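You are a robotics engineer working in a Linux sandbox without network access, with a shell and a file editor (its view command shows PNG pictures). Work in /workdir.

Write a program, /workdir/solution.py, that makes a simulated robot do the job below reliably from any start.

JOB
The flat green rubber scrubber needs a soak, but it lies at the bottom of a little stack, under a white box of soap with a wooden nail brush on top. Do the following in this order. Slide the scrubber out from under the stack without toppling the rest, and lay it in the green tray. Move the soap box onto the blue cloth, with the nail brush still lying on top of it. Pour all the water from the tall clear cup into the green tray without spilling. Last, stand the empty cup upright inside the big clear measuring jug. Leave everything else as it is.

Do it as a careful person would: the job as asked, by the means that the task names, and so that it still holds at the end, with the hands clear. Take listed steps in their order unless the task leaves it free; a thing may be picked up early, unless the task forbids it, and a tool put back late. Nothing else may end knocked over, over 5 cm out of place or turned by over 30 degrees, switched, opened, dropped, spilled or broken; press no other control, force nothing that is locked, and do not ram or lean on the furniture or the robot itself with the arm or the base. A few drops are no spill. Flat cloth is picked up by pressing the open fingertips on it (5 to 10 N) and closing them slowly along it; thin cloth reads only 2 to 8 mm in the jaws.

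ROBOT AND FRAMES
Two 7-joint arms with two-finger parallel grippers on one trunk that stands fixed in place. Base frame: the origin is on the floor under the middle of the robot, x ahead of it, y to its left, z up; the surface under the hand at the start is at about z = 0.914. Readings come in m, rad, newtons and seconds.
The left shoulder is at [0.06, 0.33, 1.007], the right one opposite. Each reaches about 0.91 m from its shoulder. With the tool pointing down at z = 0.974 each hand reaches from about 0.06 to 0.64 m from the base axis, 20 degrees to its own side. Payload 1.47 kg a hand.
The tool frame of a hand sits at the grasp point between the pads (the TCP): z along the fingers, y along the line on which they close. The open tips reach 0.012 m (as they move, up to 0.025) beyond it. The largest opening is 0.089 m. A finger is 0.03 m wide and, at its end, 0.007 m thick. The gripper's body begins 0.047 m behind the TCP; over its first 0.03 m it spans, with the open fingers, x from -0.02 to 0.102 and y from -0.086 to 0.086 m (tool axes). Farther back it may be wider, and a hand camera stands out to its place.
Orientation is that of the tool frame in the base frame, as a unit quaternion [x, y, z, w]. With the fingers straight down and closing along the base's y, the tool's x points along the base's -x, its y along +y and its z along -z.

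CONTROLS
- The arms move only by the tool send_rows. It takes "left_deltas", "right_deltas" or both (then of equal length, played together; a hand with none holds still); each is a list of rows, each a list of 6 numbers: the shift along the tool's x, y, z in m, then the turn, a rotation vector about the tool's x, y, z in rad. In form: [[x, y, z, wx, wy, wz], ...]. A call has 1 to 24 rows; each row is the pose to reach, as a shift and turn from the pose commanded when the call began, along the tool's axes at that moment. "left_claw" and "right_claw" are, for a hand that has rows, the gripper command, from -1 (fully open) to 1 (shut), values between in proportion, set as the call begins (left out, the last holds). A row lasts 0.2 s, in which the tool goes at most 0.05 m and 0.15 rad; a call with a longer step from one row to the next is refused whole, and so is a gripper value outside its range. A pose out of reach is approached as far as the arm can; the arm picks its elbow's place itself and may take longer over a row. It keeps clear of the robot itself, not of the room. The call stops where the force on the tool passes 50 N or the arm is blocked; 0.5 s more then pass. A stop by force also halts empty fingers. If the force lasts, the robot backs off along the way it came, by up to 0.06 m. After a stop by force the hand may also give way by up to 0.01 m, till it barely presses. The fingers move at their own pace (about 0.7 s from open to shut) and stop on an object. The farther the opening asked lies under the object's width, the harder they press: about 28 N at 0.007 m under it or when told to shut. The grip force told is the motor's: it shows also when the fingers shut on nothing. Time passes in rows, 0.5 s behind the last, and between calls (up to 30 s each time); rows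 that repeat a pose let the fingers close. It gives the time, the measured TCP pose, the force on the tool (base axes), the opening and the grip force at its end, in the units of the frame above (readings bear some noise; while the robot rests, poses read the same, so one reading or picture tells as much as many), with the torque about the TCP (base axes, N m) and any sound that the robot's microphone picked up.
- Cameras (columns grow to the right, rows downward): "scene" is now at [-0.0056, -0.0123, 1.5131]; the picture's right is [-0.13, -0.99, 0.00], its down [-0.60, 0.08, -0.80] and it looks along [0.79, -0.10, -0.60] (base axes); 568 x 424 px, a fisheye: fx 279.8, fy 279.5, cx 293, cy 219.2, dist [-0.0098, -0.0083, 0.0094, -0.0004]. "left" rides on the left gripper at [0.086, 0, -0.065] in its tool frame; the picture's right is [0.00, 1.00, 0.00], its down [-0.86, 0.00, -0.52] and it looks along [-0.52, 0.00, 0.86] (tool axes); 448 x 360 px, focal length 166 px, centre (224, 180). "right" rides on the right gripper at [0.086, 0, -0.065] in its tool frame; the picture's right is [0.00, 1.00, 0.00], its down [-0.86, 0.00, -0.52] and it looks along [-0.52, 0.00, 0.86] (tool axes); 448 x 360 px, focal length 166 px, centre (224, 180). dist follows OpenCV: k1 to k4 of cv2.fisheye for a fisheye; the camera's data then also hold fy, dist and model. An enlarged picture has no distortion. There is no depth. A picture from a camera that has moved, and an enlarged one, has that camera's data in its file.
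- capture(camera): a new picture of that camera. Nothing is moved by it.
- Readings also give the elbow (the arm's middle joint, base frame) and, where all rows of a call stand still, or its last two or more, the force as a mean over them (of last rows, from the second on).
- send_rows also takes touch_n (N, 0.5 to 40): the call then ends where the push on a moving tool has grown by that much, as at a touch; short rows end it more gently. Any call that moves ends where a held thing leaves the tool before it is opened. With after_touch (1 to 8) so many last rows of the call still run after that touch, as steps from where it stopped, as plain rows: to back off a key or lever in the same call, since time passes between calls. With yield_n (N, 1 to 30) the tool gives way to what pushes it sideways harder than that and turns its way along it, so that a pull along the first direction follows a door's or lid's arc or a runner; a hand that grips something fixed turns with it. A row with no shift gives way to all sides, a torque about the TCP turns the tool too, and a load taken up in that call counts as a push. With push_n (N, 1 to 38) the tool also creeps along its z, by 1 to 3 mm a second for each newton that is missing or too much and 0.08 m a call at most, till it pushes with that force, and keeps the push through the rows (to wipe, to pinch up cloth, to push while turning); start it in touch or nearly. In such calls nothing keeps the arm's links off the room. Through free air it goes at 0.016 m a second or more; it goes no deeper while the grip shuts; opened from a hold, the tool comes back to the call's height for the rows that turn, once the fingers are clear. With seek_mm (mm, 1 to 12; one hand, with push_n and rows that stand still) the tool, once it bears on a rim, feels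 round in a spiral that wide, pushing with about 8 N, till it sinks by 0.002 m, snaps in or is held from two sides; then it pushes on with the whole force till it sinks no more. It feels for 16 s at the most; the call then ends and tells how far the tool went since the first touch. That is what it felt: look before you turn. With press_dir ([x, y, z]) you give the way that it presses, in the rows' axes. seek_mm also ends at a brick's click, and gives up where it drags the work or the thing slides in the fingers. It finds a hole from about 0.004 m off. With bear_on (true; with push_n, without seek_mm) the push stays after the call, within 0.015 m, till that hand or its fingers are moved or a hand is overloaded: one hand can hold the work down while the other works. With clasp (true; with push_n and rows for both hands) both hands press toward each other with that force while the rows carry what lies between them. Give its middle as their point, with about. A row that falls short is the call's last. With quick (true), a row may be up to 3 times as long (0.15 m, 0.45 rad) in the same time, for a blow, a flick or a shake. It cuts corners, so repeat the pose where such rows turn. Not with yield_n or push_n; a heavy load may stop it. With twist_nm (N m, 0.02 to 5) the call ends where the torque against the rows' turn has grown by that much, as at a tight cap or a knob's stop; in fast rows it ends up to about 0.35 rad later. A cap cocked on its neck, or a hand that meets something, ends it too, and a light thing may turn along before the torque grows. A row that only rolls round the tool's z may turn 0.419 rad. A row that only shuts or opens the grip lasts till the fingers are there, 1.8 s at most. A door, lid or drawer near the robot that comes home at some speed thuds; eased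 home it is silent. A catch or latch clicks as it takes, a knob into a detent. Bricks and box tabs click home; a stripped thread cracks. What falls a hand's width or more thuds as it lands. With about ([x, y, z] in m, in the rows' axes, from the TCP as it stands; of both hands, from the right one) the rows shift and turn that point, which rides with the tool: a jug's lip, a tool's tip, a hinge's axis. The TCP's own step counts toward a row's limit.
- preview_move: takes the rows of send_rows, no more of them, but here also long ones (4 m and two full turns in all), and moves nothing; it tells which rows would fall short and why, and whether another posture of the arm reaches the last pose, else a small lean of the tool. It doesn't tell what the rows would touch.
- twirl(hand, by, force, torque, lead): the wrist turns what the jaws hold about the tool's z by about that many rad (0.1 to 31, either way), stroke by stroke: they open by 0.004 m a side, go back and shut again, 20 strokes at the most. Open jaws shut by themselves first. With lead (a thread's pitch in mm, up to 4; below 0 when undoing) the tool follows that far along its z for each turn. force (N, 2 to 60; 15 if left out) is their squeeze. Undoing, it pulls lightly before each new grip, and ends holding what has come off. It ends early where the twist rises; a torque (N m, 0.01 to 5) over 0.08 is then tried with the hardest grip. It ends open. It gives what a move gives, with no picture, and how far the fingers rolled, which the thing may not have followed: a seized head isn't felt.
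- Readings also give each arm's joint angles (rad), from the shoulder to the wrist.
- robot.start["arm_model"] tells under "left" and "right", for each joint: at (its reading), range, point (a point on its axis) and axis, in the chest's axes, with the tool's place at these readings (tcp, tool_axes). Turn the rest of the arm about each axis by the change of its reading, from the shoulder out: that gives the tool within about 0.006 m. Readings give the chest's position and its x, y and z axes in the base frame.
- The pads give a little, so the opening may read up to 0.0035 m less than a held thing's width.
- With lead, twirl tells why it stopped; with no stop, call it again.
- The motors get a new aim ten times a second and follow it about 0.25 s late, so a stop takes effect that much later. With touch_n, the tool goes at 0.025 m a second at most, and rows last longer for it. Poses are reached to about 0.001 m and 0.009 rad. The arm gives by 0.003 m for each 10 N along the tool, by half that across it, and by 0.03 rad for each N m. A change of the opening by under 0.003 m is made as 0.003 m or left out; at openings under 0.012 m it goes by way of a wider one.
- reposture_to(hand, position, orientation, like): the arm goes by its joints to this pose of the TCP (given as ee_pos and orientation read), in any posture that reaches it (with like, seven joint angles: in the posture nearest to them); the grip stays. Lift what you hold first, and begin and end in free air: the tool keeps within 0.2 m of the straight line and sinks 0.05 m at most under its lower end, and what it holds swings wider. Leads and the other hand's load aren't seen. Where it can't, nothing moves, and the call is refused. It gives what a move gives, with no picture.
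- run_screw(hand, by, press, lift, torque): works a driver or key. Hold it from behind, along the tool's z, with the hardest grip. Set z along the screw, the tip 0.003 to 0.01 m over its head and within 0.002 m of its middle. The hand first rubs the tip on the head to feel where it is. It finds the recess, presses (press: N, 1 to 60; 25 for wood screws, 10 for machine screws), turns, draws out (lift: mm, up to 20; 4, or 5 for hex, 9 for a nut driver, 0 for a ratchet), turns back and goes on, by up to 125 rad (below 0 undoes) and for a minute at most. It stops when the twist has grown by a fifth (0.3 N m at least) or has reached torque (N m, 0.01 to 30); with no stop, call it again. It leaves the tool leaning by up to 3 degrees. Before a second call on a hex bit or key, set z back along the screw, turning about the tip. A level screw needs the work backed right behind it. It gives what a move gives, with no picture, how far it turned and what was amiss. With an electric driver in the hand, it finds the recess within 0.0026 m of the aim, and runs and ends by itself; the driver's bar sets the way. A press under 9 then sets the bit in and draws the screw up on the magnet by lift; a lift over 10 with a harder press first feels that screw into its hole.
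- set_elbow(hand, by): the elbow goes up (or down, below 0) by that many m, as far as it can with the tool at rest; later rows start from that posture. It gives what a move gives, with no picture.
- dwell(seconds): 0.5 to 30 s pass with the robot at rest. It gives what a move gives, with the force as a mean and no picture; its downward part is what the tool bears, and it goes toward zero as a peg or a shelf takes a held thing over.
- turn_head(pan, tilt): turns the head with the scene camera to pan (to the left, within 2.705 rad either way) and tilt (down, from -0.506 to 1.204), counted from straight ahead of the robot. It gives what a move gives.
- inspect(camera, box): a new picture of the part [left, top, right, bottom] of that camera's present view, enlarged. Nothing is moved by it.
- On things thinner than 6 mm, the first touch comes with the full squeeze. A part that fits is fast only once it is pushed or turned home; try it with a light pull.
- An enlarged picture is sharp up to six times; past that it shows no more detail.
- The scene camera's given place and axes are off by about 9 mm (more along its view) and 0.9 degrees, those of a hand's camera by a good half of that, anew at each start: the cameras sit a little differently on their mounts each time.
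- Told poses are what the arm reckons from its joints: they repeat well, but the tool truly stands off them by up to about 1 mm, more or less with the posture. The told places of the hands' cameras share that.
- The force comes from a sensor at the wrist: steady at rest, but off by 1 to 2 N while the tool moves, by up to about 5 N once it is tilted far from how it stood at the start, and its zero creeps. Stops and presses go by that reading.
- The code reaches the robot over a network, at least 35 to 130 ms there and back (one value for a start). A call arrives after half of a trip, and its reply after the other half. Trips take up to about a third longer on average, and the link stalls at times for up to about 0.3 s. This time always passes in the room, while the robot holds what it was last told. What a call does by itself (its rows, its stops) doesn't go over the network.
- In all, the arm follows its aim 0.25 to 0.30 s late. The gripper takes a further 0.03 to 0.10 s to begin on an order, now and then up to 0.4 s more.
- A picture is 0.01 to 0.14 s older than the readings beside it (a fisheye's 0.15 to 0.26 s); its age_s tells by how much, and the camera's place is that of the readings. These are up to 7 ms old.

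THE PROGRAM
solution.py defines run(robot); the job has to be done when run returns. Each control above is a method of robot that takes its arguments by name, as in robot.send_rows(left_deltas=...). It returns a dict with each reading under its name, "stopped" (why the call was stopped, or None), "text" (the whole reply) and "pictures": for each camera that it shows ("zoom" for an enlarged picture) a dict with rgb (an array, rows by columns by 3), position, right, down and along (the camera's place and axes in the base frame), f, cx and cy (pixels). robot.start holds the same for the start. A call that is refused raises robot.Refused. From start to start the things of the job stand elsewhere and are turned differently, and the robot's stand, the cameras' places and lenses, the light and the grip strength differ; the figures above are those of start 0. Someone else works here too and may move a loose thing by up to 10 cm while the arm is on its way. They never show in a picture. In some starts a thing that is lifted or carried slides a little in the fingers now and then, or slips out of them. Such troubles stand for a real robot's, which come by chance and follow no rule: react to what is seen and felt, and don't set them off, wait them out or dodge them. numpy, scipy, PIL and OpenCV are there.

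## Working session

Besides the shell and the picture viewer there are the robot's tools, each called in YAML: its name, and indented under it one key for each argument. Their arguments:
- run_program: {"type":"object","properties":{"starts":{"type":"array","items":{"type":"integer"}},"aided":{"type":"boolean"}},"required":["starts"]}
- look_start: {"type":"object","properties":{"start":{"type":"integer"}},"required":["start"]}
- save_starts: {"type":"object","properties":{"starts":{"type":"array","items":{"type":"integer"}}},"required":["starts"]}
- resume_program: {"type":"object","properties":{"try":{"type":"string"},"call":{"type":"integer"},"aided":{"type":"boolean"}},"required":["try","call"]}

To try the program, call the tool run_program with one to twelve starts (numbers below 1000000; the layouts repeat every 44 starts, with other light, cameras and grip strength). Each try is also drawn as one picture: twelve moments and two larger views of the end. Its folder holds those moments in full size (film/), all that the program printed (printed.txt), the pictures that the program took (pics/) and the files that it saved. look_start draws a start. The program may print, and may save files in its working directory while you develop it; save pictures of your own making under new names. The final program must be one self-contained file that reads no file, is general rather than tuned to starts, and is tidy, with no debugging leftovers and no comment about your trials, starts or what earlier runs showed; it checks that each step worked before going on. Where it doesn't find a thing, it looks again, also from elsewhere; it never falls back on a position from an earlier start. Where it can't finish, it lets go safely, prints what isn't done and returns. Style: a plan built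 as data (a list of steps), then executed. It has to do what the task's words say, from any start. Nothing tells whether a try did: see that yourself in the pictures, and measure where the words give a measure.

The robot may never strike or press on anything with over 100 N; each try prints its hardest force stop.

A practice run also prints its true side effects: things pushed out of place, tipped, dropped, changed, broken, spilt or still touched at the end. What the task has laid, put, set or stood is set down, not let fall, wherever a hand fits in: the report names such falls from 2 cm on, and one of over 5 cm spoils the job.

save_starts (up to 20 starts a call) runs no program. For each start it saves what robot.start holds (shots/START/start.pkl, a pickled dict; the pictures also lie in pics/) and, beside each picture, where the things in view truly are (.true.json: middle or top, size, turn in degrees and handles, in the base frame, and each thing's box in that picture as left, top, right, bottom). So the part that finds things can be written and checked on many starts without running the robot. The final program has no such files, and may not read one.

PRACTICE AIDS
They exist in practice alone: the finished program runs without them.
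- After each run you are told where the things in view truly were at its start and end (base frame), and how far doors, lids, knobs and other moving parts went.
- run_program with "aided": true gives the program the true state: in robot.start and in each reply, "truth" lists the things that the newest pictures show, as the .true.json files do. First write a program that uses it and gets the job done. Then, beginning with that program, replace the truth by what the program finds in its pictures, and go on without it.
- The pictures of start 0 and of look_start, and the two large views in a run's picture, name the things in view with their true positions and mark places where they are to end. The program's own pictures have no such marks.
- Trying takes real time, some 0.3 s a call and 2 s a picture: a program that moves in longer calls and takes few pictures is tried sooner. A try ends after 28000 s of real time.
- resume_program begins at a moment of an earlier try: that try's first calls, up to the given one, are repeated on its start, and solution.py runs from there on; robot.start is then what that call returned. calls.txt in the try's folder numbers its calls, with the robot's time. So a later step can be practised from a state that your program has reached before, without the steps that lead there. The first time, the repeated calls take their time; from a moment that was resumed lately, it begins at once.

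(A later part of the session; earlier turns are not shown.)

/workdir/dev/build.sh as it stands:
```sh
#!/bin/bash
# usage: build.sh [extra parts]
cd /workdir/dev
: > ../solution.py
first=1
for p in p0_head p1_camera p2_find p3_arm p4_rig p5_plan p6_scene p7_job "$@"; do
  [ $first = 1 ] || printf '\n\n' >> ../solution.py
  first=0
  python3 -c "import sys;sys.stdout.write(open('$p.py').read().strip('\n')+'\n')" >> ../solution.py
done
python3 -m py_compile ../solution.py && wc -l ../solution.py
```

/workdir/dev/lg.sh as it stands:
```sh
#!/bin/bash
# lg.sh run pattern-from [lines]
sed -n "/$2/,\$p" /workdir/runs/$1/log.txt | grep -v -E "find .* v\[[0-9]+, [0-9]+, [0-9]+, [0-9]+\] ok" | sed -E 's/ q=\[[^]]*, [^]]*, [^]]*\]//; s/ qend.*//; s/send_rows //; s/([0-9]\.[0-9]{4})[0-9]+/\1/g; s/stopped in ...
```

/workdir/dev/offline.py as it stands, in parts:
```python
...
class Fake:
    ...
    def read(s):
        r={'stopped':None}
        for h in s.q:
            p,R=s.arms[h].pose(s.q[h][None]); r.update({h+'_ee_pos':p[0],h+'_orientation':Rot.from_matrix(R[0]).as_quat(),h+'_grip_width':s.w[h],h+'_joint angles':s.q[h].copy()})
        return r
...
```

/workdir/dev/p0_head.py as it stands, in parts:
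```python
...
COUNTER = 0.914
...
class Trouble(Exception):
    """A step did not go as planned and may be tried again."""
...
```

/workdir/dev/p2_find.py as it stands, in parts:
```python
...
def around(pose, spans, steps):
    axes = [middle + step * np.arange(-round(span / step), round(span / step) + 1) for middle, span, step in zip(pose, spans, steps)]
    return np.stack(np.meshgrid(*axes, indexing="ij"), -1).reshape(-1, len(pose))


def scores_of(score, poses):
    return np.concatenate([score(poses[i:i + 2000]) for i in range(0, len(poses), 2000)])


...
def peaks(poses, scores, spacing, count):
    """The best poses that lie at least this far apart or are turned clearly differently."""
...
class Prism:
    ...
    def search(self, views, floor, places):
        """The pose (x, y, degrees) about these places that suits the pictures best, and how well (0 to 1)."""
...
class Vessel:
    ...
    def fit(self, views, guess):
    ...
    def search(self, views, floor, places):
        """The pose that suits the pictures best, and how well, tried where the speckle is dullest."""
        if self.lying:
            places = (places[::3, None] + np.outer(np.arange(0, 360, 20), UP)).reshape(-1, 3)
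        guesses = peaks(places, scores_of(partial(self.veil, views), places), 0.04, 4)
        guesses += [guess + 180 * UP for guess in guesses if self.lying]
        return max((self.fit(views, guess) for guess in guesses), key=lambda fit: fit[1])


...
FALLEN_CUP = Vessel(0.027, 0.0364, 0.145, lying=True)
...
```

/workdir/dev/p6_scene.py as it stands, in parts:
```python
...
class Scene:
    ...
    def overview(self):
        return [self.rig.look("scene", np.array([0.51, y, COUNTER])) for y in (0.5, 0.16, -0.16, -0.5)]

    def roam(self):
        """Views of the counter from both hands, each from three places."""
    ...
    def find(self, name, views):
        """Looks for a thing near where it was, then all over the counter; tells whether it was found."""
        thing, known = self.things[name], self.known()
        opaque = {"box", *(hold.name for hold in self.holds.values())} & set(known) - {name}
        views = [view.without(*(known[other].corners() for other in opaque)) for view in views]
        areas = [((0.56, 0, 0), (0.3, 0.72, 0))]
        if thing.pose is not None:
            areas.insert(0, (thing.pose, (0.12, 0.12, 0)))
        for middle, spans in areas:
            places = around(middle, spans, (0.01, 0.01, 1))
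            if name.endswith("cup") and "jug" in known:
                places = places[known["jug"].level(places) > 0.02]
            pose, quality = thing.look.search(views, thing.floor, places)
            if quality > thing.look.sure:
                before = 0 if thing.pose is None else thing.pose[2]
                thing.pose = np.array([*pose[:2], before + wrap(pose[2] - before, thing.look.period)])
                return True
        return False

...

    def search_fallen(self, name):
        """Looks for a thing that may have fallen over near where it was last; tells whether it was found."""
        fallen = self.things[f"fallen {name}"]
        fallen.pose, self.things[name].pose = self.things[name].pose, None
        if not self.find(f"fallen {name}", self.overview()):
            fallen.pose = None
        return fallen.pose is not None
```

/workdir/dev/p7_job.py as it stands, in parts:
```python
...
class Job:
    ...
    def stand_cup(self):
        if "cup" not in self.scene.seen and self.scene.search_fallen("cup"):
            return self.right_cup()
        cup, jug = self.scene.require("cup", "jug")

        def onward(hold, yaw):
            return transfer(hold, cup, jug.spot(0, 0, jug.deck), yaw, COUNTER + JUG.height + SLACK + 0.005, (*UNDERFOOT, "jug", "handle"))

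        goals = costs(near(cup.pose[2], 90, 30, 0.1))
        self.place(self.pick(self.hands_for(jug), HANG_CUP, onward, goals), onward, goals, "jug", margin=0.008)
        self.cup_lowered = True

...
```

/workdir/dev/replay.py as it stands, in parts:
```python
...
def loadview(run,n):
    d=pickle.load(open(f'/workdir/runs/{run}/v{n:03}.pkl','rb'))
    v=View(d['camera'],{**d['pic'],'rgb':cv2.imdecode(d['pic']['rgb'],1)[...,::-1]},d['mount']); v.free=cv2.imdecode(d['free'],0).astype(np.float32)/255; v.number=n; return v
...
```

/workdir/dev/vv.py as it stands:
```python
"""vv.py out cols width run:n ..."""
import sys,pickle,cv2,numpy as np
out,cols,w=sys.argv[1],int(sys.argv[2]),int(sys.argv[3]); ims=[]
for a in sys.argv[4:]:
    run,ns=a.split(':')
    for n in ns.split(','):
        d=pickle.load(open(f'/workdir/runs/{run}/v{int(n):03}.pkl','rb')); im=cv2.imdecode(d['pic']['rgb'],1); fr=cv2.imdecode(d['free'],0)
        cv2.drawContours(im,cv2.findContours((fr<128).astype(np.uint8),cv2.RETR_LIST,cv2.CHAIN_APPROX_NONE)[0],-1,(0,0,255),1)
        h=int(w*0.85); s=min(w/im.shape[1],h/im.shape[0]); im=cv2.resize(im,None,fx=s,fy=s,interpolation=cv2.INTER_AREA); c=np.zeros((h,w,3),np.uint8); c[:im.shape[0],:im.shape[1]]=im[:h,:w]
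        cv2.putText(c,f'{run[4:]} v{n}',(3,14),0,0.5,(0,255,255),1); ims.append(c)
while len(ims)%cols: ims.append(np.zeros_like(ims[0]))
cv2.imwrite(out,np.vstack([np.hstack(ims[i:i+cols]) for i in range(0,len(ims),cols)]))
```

```bash
cd /workdir; grep -v "send_rows\|reposture" runs/019_start16/log.txt | cut -c1-170 | head -40
```

```text
== STEP look over the counter
1 t=529.8 turn_head 
  calibrate 8.231789881565921e-05 {'left': [-0.0065, 0.0024, -0.0008, -0.0004, 0.0008, 0.0079], 'right': [-0.0034, -0.0035, 0.0049, -0.0017, 0.0033, -0.003], 'scene': [0.
  find box v[7, 8, 9, 10] ok [0.695, 0.124, 48.041] q=[np.float32(0.89)] err [-13.3, -2.0] 1.0 0.8s
  find scrubber v[7, 8, 9, 10] ok [0.405, 0.205, -2.368] q=[np.float32(0.87)] err [5.4, 2.4] -3.4 1.0s
  find tray v[7, 8, 9, 10] ok [0.4, 0.203, -11.742] q=[np.float32(0.97)] err [0.2, 0.1] -1.7 0.5s
  find cloth v[7, 8, 9, 10] ok [0.733, 0.127, -2.407] q=[np.float32(1.0)] err [2.5, -1.3] 0.0 0.5s
  find jug v[7, 8, 9, 10] ok [0.405, -0.444, 0.0] q=[np.float64(0.88)] err [1.2, -1.6] 0.0 1.1s
  find cup v[7, 8, 9, 10] NOT FOUND [0.496, -0.107, 0.0] q=[np.float64(0.36)] err [-56.0, 13.2] 0.0 1.1s
  find box v[11, 12, 13, 14] ok [0.706, 0.125, 49.683] q=[np.float32(0.86)] err [-1.6, -0.9] 2.7 0.3s
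  find scrubber v[11, 12, 13, 14] ok [0.402, 0.204, -3.593] q=[np.float32(0.82)] err [2.2, 1.1] -4.6 0.3s
  find tray v[11, 12, 13, 14] ok [0.4, 0.203, -9.957] q=[np.float32(0.96)] err [0.3, 0.2] 0.0 0.6s
  find cloth v[11, 12, 13, 14] ok [0.734, 0.127, -4.185] q=[np.float32(0.91)] err [2.7, -0.7] 0.0 0.3s
  find jug v[11, 12, 13, 14] ok [0.405, -0.444, 0.0] q=[np.float64(0.87)] err [1.2, -1.6] 0.0 0.6s
  find cup v[11, 12, 13, 14] NOT FOUND [0.496, -0.107, 0.0] q=[np.float64(0.36)] err [-56.4, 13.2] 0.0 1.1s
  edge 0.3040000000000001
== STEP stand the cup in the jug
  find fallen cup v[15, 16, 17, 18] NOT FOUND [0.52, -0.116, -3.0] q=[np.float64(0.52)] err [-32.0, 3.5] 0.0 6.5s
  find cup v[19, 20, 21, 22, 23, 24, 25, 26, 27, 28] NOT FOUND [0.696, -0.387, 0.0] q=[np.float64(0.42)] err [144.0, -267.2] 0.0 6.9s
  !! TROUBLE the cup is not to be seen
  find box v[29, 30, 31, 32] ok [0.707, 0.126, 47.085] q=[np.float32(0.82)] err [-0.8, -0.2] 0.1 1.3s
  find scrubber v[29, 30, 31, 32] ok [0.402, 0.204, -3.552] q=[np.float32(0.81)] err [2.4, 1.3] -4.6 1.4s
  find tray v[29, 30, 31, 32] ok [0.4, 0.203, -10.24] q=[np.float32(0.97)] err [0.5, 0.2] -0.2 2.7s
  find cloth v[29, 30, 31, 32] ok [0.733, 0.127, -2.794] q=[np.float32(0.93)] err [1.8, -1.4] 0.0 1.4s
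  find jug v[29, 30, 31, 32] ok [0.405, -0.444, 0.0] q=[np.float64(0.87)] err [1.2, -1.6] 0.0 1.3s
  find cup v[29, 30, 31, 32] NOT FOUND [0.496, -0.107, 0.0] q=[np.float64(0.36)] err [-56.4, 13.2] 0.0 3.0s
  rim [(33, 0.48), (34, 0.58)]
  find fallen cup v[35, 36, 37, 38] NOT FOUND [0.503, -0.124, 1.0] q=[np.float64(0.53)] err [-49.0, -4.0] 0.0 17.7s
  find cup v[39, 40, 41, 42, 43, 44, 45, 46, 47, 48] NOT FOUND [0.696, -0.387, 0.0] q=[np.float64(0.41)] err [143.6, -266.8] 0.0 3.9s
  !! TROUBLE the cup is not to be seen
  find box v[49, 50, 51, 52] ok [0.707, 0.126, 48.727] q=[np.float32(0.85)] err [-0.9, -0.4] 1.7 0.4s
  find scrubber v[49, 50, 51, 52] ok [0.402, 0.204, -3.153] q=[np.float32(0.81)] err [2.4, 1.5] -4.2 0.4s
  find tray v[49, 50, 51, 52] ok [0.4, 0.203, -10.054] q=[np.float32(0.97)] err [0.1, 0.3] -0.1 0.7s
  find cloth v[49, 50, 51, 52] ok [0.733, 0.126, -2.885] q=[np.float32(0.94)] err [2.0, -1.6] 0.0 0.4s
  find jug v[49, 50, 51, 52] ok [0.405, -0.444, 0.0] q=[np.float64(0.87)] err [1.2, -1.6] 0.0 0.5s
  find cup v[49, 50, 51, 52] NOT FOUND [0.496, -0.107, 0.0] q=[np.float64(0.36)] err [-56.0, 13.2] 0.0 1.0s
  rim [(53, 0.5), (54, 0.47)]
  find fallen cup v[55, 56, 57, 58] NOT FOUND [0.52, -0.116, -3.0] q=[np.float64(0.52)] err [-32.0, 3.5] 0.0 5.7s
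  find cup v[59, 60, 61, 62, 63, 64, 65, 66, 67, 68] NOT FOUND [0.696, -0.387, 0.0] q=[np.float64(0.42)] err [143.6, -267.2] 0.0 5.7s
  !! TROUBLE the cup is not to be seen
```

```bash
cd /workdir; cat dev/t8.py; python3 dev/vv.py tmp/a.png 3 560 019_start16:17,20,21,23,24,22
```

```text
exec(open('/workdir/dev/replay.py').read().split("if __name__")[0])
for run,T in (('014_start16',(0.446,-0.306)),('014_start18',(0.618,-0.172)),('014_start9',(0,0)),('014_start4',(0,0))):
    F=[d for d in finds(run) if d['name']=='cup']
    for d in F[-2:] if T[0] else F[-1:]:
        V=[loadview(run,n) for n in d['views']]; t=time.time()
        places=around((0.56,0,0),(0.3,0.72,0),(0.01,0.01,1)); j=d['before']['jug'][0]; places=places[np.linalg.norm(places[:,:2]-j[:2],axis=1)>0.08]
        p,q=FALLEN_CUP.search(V,COUNTER,places); print(run,len(V),np.round(p,3),round(q,2),T,f'{time.time()-t:.1f}s')
for run in ['011_start3','013_start0','013_start2','013_start8','014_start4','014_start13','014_start9','014_start16','014_start18','014_start14']:
    F=[d for d in finds(run) if d['name']=='jug' and len(d['views'])==4]; out=[]
    for d in (F[2],F[3],F[-1]):
        V=[loadview(run,n) for n in d['views']]; j=d['before']['jug'][0]
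        V=[v for v in V if v.sample(v.free,v.project(np.array([[[*j[:2],COUNTER+0.145]]]))).all()]
        poses=around(j,(0.02,0.02,0),(0.001,0.001,1)); poses=poses[np.linalg.norm(poses[:,:2]-j[:2],axis=1)<0.02]
        ring=CUP.rim*np.exp(2j*np.pi*np.arange(120)/120)
        sc=np.mean([edge_strength(v,lift(placed(poses,ring),COUNTER+0.149).reshape(-1,10,12,3)).mean(1) for v in V],0)
        out.append(f'{sc.max():.2f}/{np.median(sc):.2f}')
    print(run,len(V),out)
```

View /workdir/tmp/a.png

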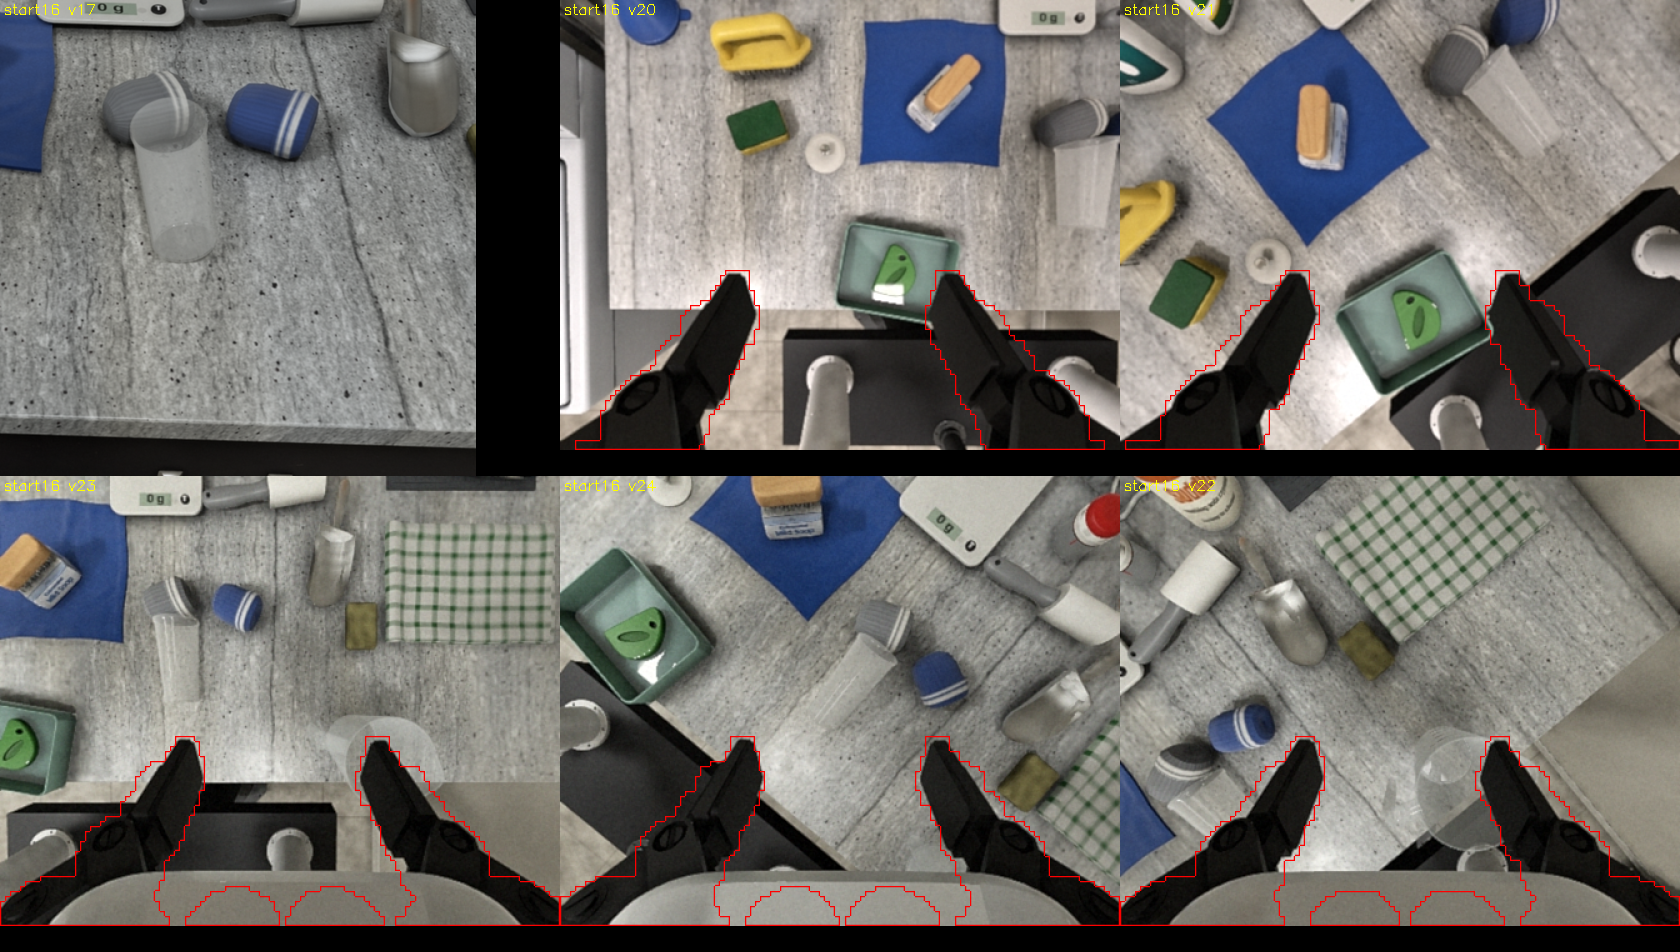

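```bash
cd /workdir; cat dev/replay.py | head -30; cat > dev/t10.py <<'E'
exec(open('/workdir/dev/replay.py').read().split("if __name__")[0])
for run,ns,T,j in (('019_start16',range(19,29),(0.552,-0.12),(0.405,-0.444)),('019_start16',range(1,11),(0.552,-0.12),(0.405,-0.444)),('019_start16',range(39,49),(0.552,-0.12),(0.405,-0.444))):
    V=[loadview(run,n) for n in ns]; t=time.time()
    places=around((0.56,0,0),(0.3,0.72,0),(0.01,0.01,1)); places=places[np.linalg.norm(places[:,:2]-j,axis=1)>0.08]
    p,q=FALLEN_CUP.search(V,COUNTER,places); print(run,len(V),np.round(p,3),round(q,2),T,f'{time.time()-t:.1f}s')
    print('  from truth',FALLEN_CUP.fit(V,np.array([*T,-4.])), 'head only', FALLEN_CUP.fit(V[-4:],np.array([*T,-4.])))
E
python3 dev/t10.py
```

```text
"""re-runs the saved finds of runs: replay.py [names=cup,jug] runs..."""
import sys,pickle,time,os
exec(''.join(open(f'/workdir/dev/{p}.py').read()+'\n\n' for p in 'p0_head p1_camera p2_find p3_arm p4_rig p5_plan p6_scene p7_job'.split()))
def loadview(run,n):
    d=pickle.load(open(f'/workdir/runs/{run}/v{n:03}.pkl','rb'))
    v=View(d['camera'],{**d['pic'],'rgb':cv2.imdecode(d['pic']['rgb'],1)[...,::-1]},d['mount']); v.free=cv2.imdecode(d['free'],0).astype(np.float32)/255; v.number=n; return v
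def finds(run):
    with open(f'/workdir/runs/{run}/finds.pkl','rb') as f:
        while True:
            try: yield pickle.load(f)
            except EOFError: return
def scene_of(d):
    s=Scene(None)
    for n,(p,fl) in d['before'].items():
        if n in s.things: s.things[n].pose=None if p is None else p.copy(); s.things[n].floor=fl
    s.holds={i:type('H',(),{'name':n}) for i,n in enumerate(d['held'])}
    s.known=lambda:{n:t for n,t in s.things.items() if t.pose is not None}
    return s
Q=[]
for c in (Prism,Vessel):
    def w(f):
        def g(self,*a):
            r=f(self,*a); Q.append(r); return r
        return g
    c.search=w(c.search)
if __name__=='__main__':
    names=os.environ.get('N','box,scrubber,tray,cloth,cup,jug').split(',')
    for run in sys.argv[1:]:
        for d in list(finds(run))[:int(os.environ.get('M',999))]:
            if d['name'] not in names: continue
019_start16 10 [ 5.53e-01 -1.20e-01  3.62e+02] 0.8 (0.552, -0.12) 15.6s
  from truth (array([ 0.553 , -0.1195,  2.    ]), np.float64(0.7996294475256824)) head only (array([ 0.5535, -0.12  ,  2.5   ]), np.float64(0.8601369696638114))
019_start16 10 [ 0.266  0.57  82.   ] 0.4 (0.552, -0.12) 23.1s
  from truth (array([ 0.553 , -0.1215,  1.5   ]), np.float64(0.5992906023232643)) head only (array([ 0.571 , -0.1265,  0.5   ]), np.float64(0.639239715731783))
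019_start16 10 [ 5.53e-01 -1.20e-01  3.62e+02] 0.8 (0.552, -0.12) 32.5s
  from truth (array([ 0.553 , -0.1195,  2.    ]), np.float64(0.8019104565495565)) head only (array([ 0.5535, -0.12  ,  2.5   ]), np.float64(0.863084262674825))
```

```bash
cd /workdir; python3 - <<'E'
s=open('dev/p2_find.py').read()
s=s.replace('''        """The pose that suits the pictures best, and how well, tried where the speckle is dullest."""''','''        """The pose that suits the pictures best, and how well, tried at the first place and where the speckle is dullest."""''')
s=s.replace('''        guesses = peaks(places, scores_of(partial(self.veil, views), places), 0.04, 4)
''','''        guesses = [places[0], *peaks(places, scores_of(partial(self.veil, views), places), 0.04, 4)]
''')
open('dev/p2_find.py','w').write(s)
s=open('dev/p6_scene.py').read()
s=s.replace('''            places = around(middle, spans, (0.01, 0.01, 1))
''','''            places = np.vstack([middle, around(middle, spans, (0.01, 0.01, 1))])
''')
i=s.index('    def search_fallen')
s=s[:i]+'''    def has_fallen(self, name):
        """Tells whether a thing that the head does not see standing is found lying, with the help of the hands."""
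        if name in self.seen:
            return False
        views, fallen = self.roam() + self.overview(), self.things[f"fallen {name}"]
        if self.find(name, views):
            self.seen.add(name)
            return False
        fallen.pose, self.things[name].pose = self.things[name].pose, None
        if not self.find(f"fallen {name}", views):
            raise Trouble(f"the {name} is not to be seen")
        return True
'''
open('dev/p6_scene.py','w').write(s)
s=open('dev/p7_job.py').read()
s=s.replace('''if "cup" not in self.scene.seen and self.scene.search_fallen("cup"):''','''if self.scene.has_fallen("cup"):''')
open('dev/p7_job.py','w').write(s)
E
dev/build.sh log r2
```

```text
1621 ../solution.py
```

resume_program:
  try: "014_start16"
  call: 276
  aided: true

```text
start 16: the program ran to its end; ended at 824 s after 142 calls; force stops 0; side effects: none; picture: runs/020_start16/film.png
truly, at the start (base frame, m): silicone scrubber middle [0.5, -0.099, 0.921], turned -90.0 degrees; peg tray top [0.4, 0.203, 0.918], turned 80.0 degrees; soap box middle [0.509, -0.105, 0.944], turned -90.0 degrees; face cloth middle [0.731, 0.128, 0.917], its own corners [[0.596, 0.266, 0.918], [0.593, 0.004, 0.917], [0.858, -0.004, 0.916], [0.862, 0.259, 0.919]], 100% lying open; tall plastic cup middle [0.402, 0.537, 0.987], turned 169.0 degrees; peg tray middle [0.4, 0.203, 0.934], turned 80.0 degrees; jug top [0.404, -0.442, 0.918], turned 72.0 degrees; nail brush middle [0.509, -0.105, 0.978], turned -90.0 degrees
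truly, at the end (base frame, m): silicone scrubber middle [0.4, 0.203, 0.925], turned -89.0 degrees; peg tray top [0.4, 0.203, 0.918], turned 80.0 degrees; soap box middle [0.708, 0.128, 0.936], turned -44.0 degrees; face cloth middle [0.731, 0.128, 0.917], its own corners [[0.596, 0.266, 0.918], [0.593, 0.004, 0.917], [0.858, -0.004, 0.916], [0.862, 0.259, 0.919]], 100% lying open; tall plastic cup middle [0.407, -0.446, 0.991], turned -3.0 degrees; peg tray middle [0.4, 0.203, 0.934], turned 80.0 degrees; jug top [0.404, -0.444, 0.918], turned 72.0 degrees; measuring jug middle [0.409, -0.43, 0.986], turned 72.0 degrees; worn sponge middle [0.624, -0.455, 0.925]; sponge middle [0.66, 0.45, 0.93]; sink stopper middle [0.62, 0.33, 0.928], turned -90.0 degrees; striped sport socks middle [0.653, -0.222, 0.941]; powder scoop middle [0.77, -0.4, 0.935], turned -10.0 degrees; scrubbing brush middle [0.79, 0.433, 0.956], turned -82.0 degrees; tumble dryer program dial middle [0.386, 0.407, 0.776], turned to 0.0 degrees (shut 0.0, open 315.0)
truly, parts that move: tumble dryer program dial turns from 0 (shut) to 315 (open) degrees: 0 at the start, 0 to 0 on the way, 0 at the end; top drawer slides from 0 (shut) to 420 (open) mm: 0 at the start, 0 to 0 on the way, 0 at the end; kitchen scale tare button slides from 0 (shut) to 2 (open) mm: -0 at the start, -0 to -0 on the way, -0 at the end
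The job is done.
```

```bash
cd /workdir; dev/lg.sh 020_start16 "STEP stand" 100 | cut -c1-150 | grep -v "reposture"
```

```text
== STEP stand the cup in the jug
33 t=601.9 left 10r at [0.4982, 0.4231, 1.171] F[-0.3, 0.0, -0.3] w=0.0887 
36 t=605.8 left 10r at [0.448, 0.2997, 1.2209] F[0.3, 0.9, -0.8] w=0.0887 
39 t=609.8 left 10r at [0.4983, 0.1471, 1.1713] F[0.2, 1.8, -0.9] w=0.0887 
42 t=614.3 left 12r at [0.4499, 0.4406, 1.2197] F[0.0, 0.9, -0.3] w=0.0887 
43 t=616.9 right 10r at [0.498, -0.4233, 1.1707] F[0.6, -0.3, -0.3] w=0.0887 
46 t=620.9 right 10r at [0.4482, -0.2999, 1.2209] F[0.5, -0.5, -0.1] w=0.0887 
49 t=624.9 right 10r at [0.4993, -0.1473, 1.1714] F[1.3, -0.5, -0.5] w=0.0887 
52 t=629.2 right 12r at [0.4499, -0.4406, 1.2203] F[0.5, -0.5, -0.4] w=0.0887 
  find cup v[15, 16, 17, 18, 19, 20, 21, 22, 23, 24] NOT FOUND [0.692, -0.387, 0.0] q=[np.float64(0.41)] err [140.4, -267.2] 0.0 8.9s
  find fallen cup v[15, 16, 17, 18, 19, 20, 21, 22, 23, 24] ok [0.553, -0.12, 362.0] q=[np.float64(0.81)] err [0.5, 0.5] 0.0 32.5s
  plan right pick [[20, 0], [0, -35.0]] c=0.13 282/1100 4.1s {}
  find fallen cup v[25, 26] ok [0.554, -0.12, 2.5] q=[np.float64(0.66)] err [1.5, 0.0] 0.0 7.1s
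62 t=675.1 right 12r at [0.5906, -0.1184, 1.0313] F[0.5, -0.4, -0.2] w=0.0887 
  find fallen cup v[27, 28] ok [0.554, -0.119, 1.5] q=[np.float64(0.75)] err [2.0, 1.0] 0.0 7.5s
66 t=686.6 right 9r at [0.5827, -0.1179, 1.004] F[0.4, -0.7, 0.2] w=0.0887 
  find fallen cup v[29, 30] ok [0.554, -0.12, 2.5] q=[np.float64(0.73)] err [1.5, 0.0] 0.0 7.5s
70 t=698.1 right 9r at [0.575, -0.119, 0.9775] F[0.4, -0.4, 0.4] w=0.0887 
  find fallen cup v[31, 32] ok [0.553, -0.12, 2.5] q=[np.float64(0.65)] err [1.0, 0.0] 0.0 2.6s
74 t=705.3 right 12r at [0.568, -0.1189, 0.9544] F[0.5, -0.2, 0.0] w=0.0887 
75 t=706.3 right 1r at [0.5679, -0.119, 0.9545] F[0.2, -0.3, 0.4] w=0.0673 
  plan right right_cup [0, -35.0] c=0.09 38/55 0.3s {}
77 t=709.8 right 7r at [0.5678, -0.119, 1.0344] F[0.1, -0.4, -0.2] w=0.0673 
78 t=714.1 right 18r at [0.3852, -0.1205, 1.1068] F[0.2, -0.5, -0.3] w=0.0673 
79 t=719.5 right 24r at [0.3775, -0.1158, 1.0819] F[0.1, -0.3, -0.2] w=0.0673 
80 t=720.6 right 2r at [0.3774, -0.1157, 1.082] F[0.0, -0.4, -0.1] w=0.0673 
81 t=723.7 right 12r at [0.3776, -0.1161, 1.042] F[0.2, -0.3, -0.3] w=0.0673 
82 t=729.2 right 24r at [0.3779, -0.1157, 1.0061] F[0.6, -0.2, 0.0] w=0.0673 
83 t=730.8 right 24r at [0.3779, -0.116, 1.0032] F[0.5, -0.1, 0.7] w=0.0673 STOP 5 (right hand): touch
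84 t=731.9 right 1r at [0.378, -0.116, 1.0032] F[0.5, -0.1, 0.4] w=0.0828 
  plan right withdraw [0.0, 0.6] c=0.72 9/9 0.1s {'cup': 0.008}
86 t=734.1 right 2r at [0.3779, -0.116, 1.0032] F[0.5, -0.1, 0.4] w=0.0828 
87 t=736.6 right 9r at [0.3776, -0.1162, 1.174] F[0.4, -0.2, -0.1] w=0.0828 
88 t=737.6 right 1r at [0.3776, -0.1161, 1.174] F[0.4, -0.2, -0.2] w=0.0887 
  rim [(37, 0.49), (38, 0.58)]
  plan right pick [[0.0, 85], [-32.6063]] c=0.34 498/525 5.3s {'jug': 0.019, 'cup': 0.026, 'handle': 0.029}
  find cup v[39, 40] ok [0.386, -0.12, -32.606] q=[np.float64(0.76)] err [0.5, -0.7] 0.0 1.3s
102 t=763.0 right 4r at [0.3801, -0.1197, 1.119] F[0.4, -0.5, 0.3] w=0.0887 
  find cup v[41, 42] ok [0.384, -0.12, -32.606] q=[np.float64(0.81)] err [-1.5, -0.7] 0.0 0.7s
106 t=767.6 right 9r at [0.3807, -0.1194, 1.0909] F[0.3, -0.7, 0.2] w=0.0887 
  find cup v[43, 44] ok [0.384, -0.12, -32.606] q=[np.float64(0.83)] err [-1.1, -0.7] 0.0 0.7s
110 t=772.2 right 9r at [0.3832, -0.1197, 1.0635] F[0.4, -0.4, -0.3] w=0.0887 
  find cup v[45, 46] ok [0.384, -0.118, -32.606] q=[np.float64(0.72)] err [-0.7, 0.5] 0.0 0.7s
114 t=777.4 right 12r at [0.3858, -0.118, 1.039] F[0.5, -0.3, 0.3] w=0.0887 
115 t=778.7 right 1r at [0.3858, -0.118, 1.039] F[0.5, -0.5, 0.2] w=0.072 
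  plan right stand_cup [-32.6063] c=0.27 7/7 0.1s {'jug': 0.018, 'handle': 0.028}
117 t=784.0 right 17r at [0.386, -0.1186, 1.2296] F[0.6, -0.4, -0.5] w=0.072 
118 t=789.5 right 24r at [0.4067, -0.4436, 1.229] F[0.9, 0.0, -0.4] w=0.072 
  find jug v[47, 48] ok [0.406, -0.444, 0.0] q=[np.float64(0.89)] err [1.6, -2.0] 0.0 0.5s
122 t=792.5 right 2r at [0.4076, -0.4436, 1.2291] F[0.6, -0.4, -0.4] w=0.072 
123 t=799.8 right 24r at [0.407, -0.4437, 1.0836] F[0.3, -0.5, -0.6] w=0.072 
124 t=805.3 right 24r at [0.4078, -0.4441, 1.0479] F[0.8, -1.0, -0.5] w=0.072 
125 t=807.1 right 24r at [0.4076, -0.4438, 1.0429] F[0.7, -0.5, 0.3] w=0.0724 STOP 6 (right hand): touch
126 t=808.2 right 1r at [0.4075, -0.4437, 1.0427] F[0.4, 0.1, -0.3] w=0.0804 
  plan right withdraw [0.08, 0.6] c=2.36 9/9 0.0s {'jug': 0.004, 'cup': 0.007, 'handle': 0.001}
128 t=812.0 right 10r at [0.4005, -0.4438, 1.1225] F[0.7, -0.8, 0.0] w=0.0808 
129 t=813.5 right 4r at [0.4005, -0.4439, 1.1742] F[0.7, -0.7, 0.0] w=0.0808 
130 t=814.6 right 1r at [0.4004, -0.4439, 1.174] F[0.7, -0.7, 0.1] w=0.0887 
  find cup v[49, 50, 51, 52] NOT FOUND [0.663, -0.091, 0.0] q=[np.float64(0.3), np.float64(0.43)] err [255.8, 354.8] 0.0 2.0s
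  rim [(53, 1.16), (54, 1.21)]
```

View /workdir/runs/020_start16/film.png

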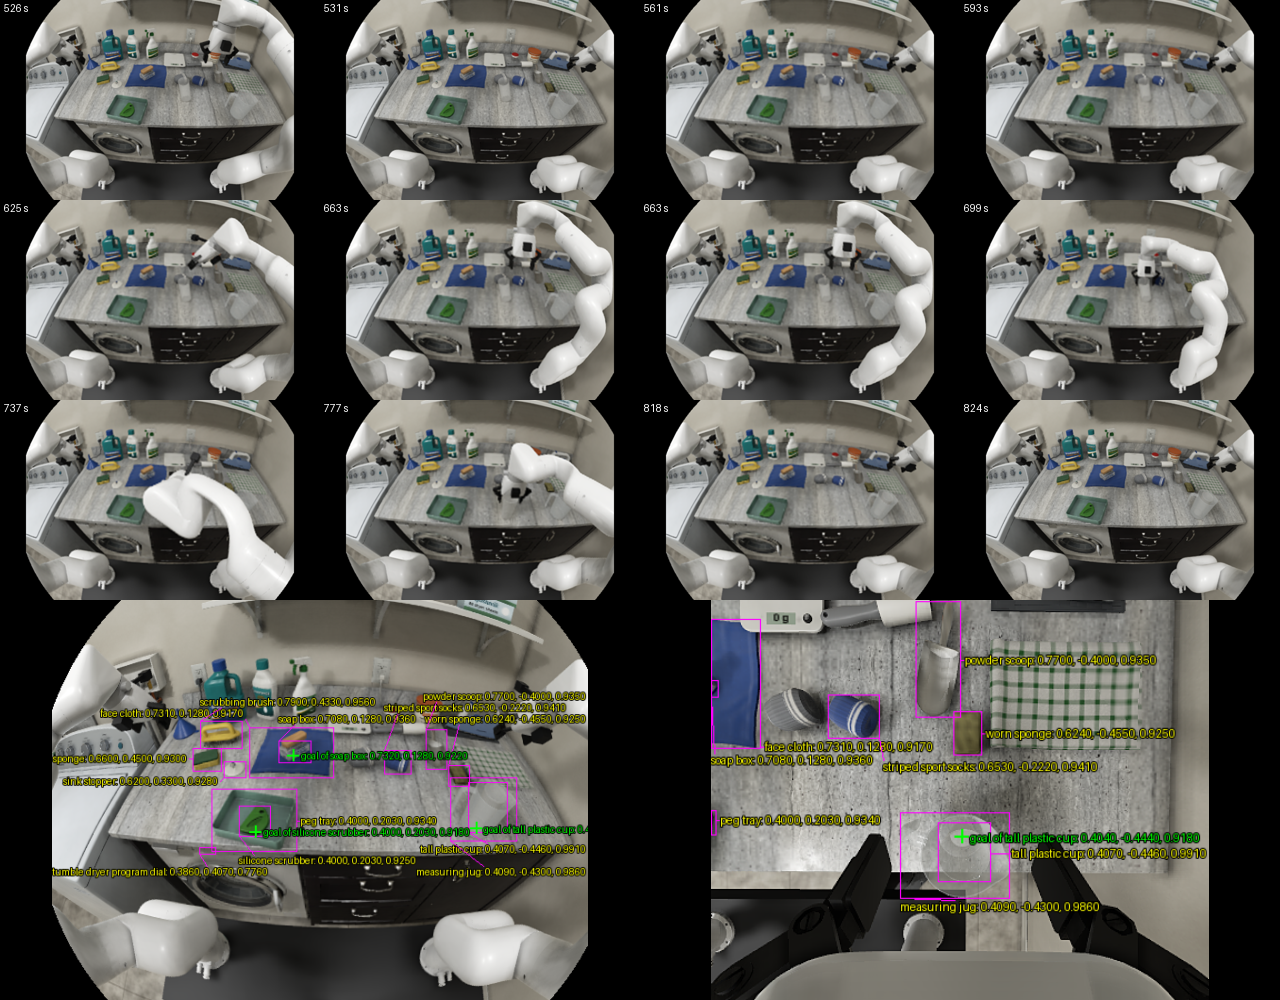

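```bash
cd /workdir; dev/build.sh log
```

```text
1618 ../solution.py
```

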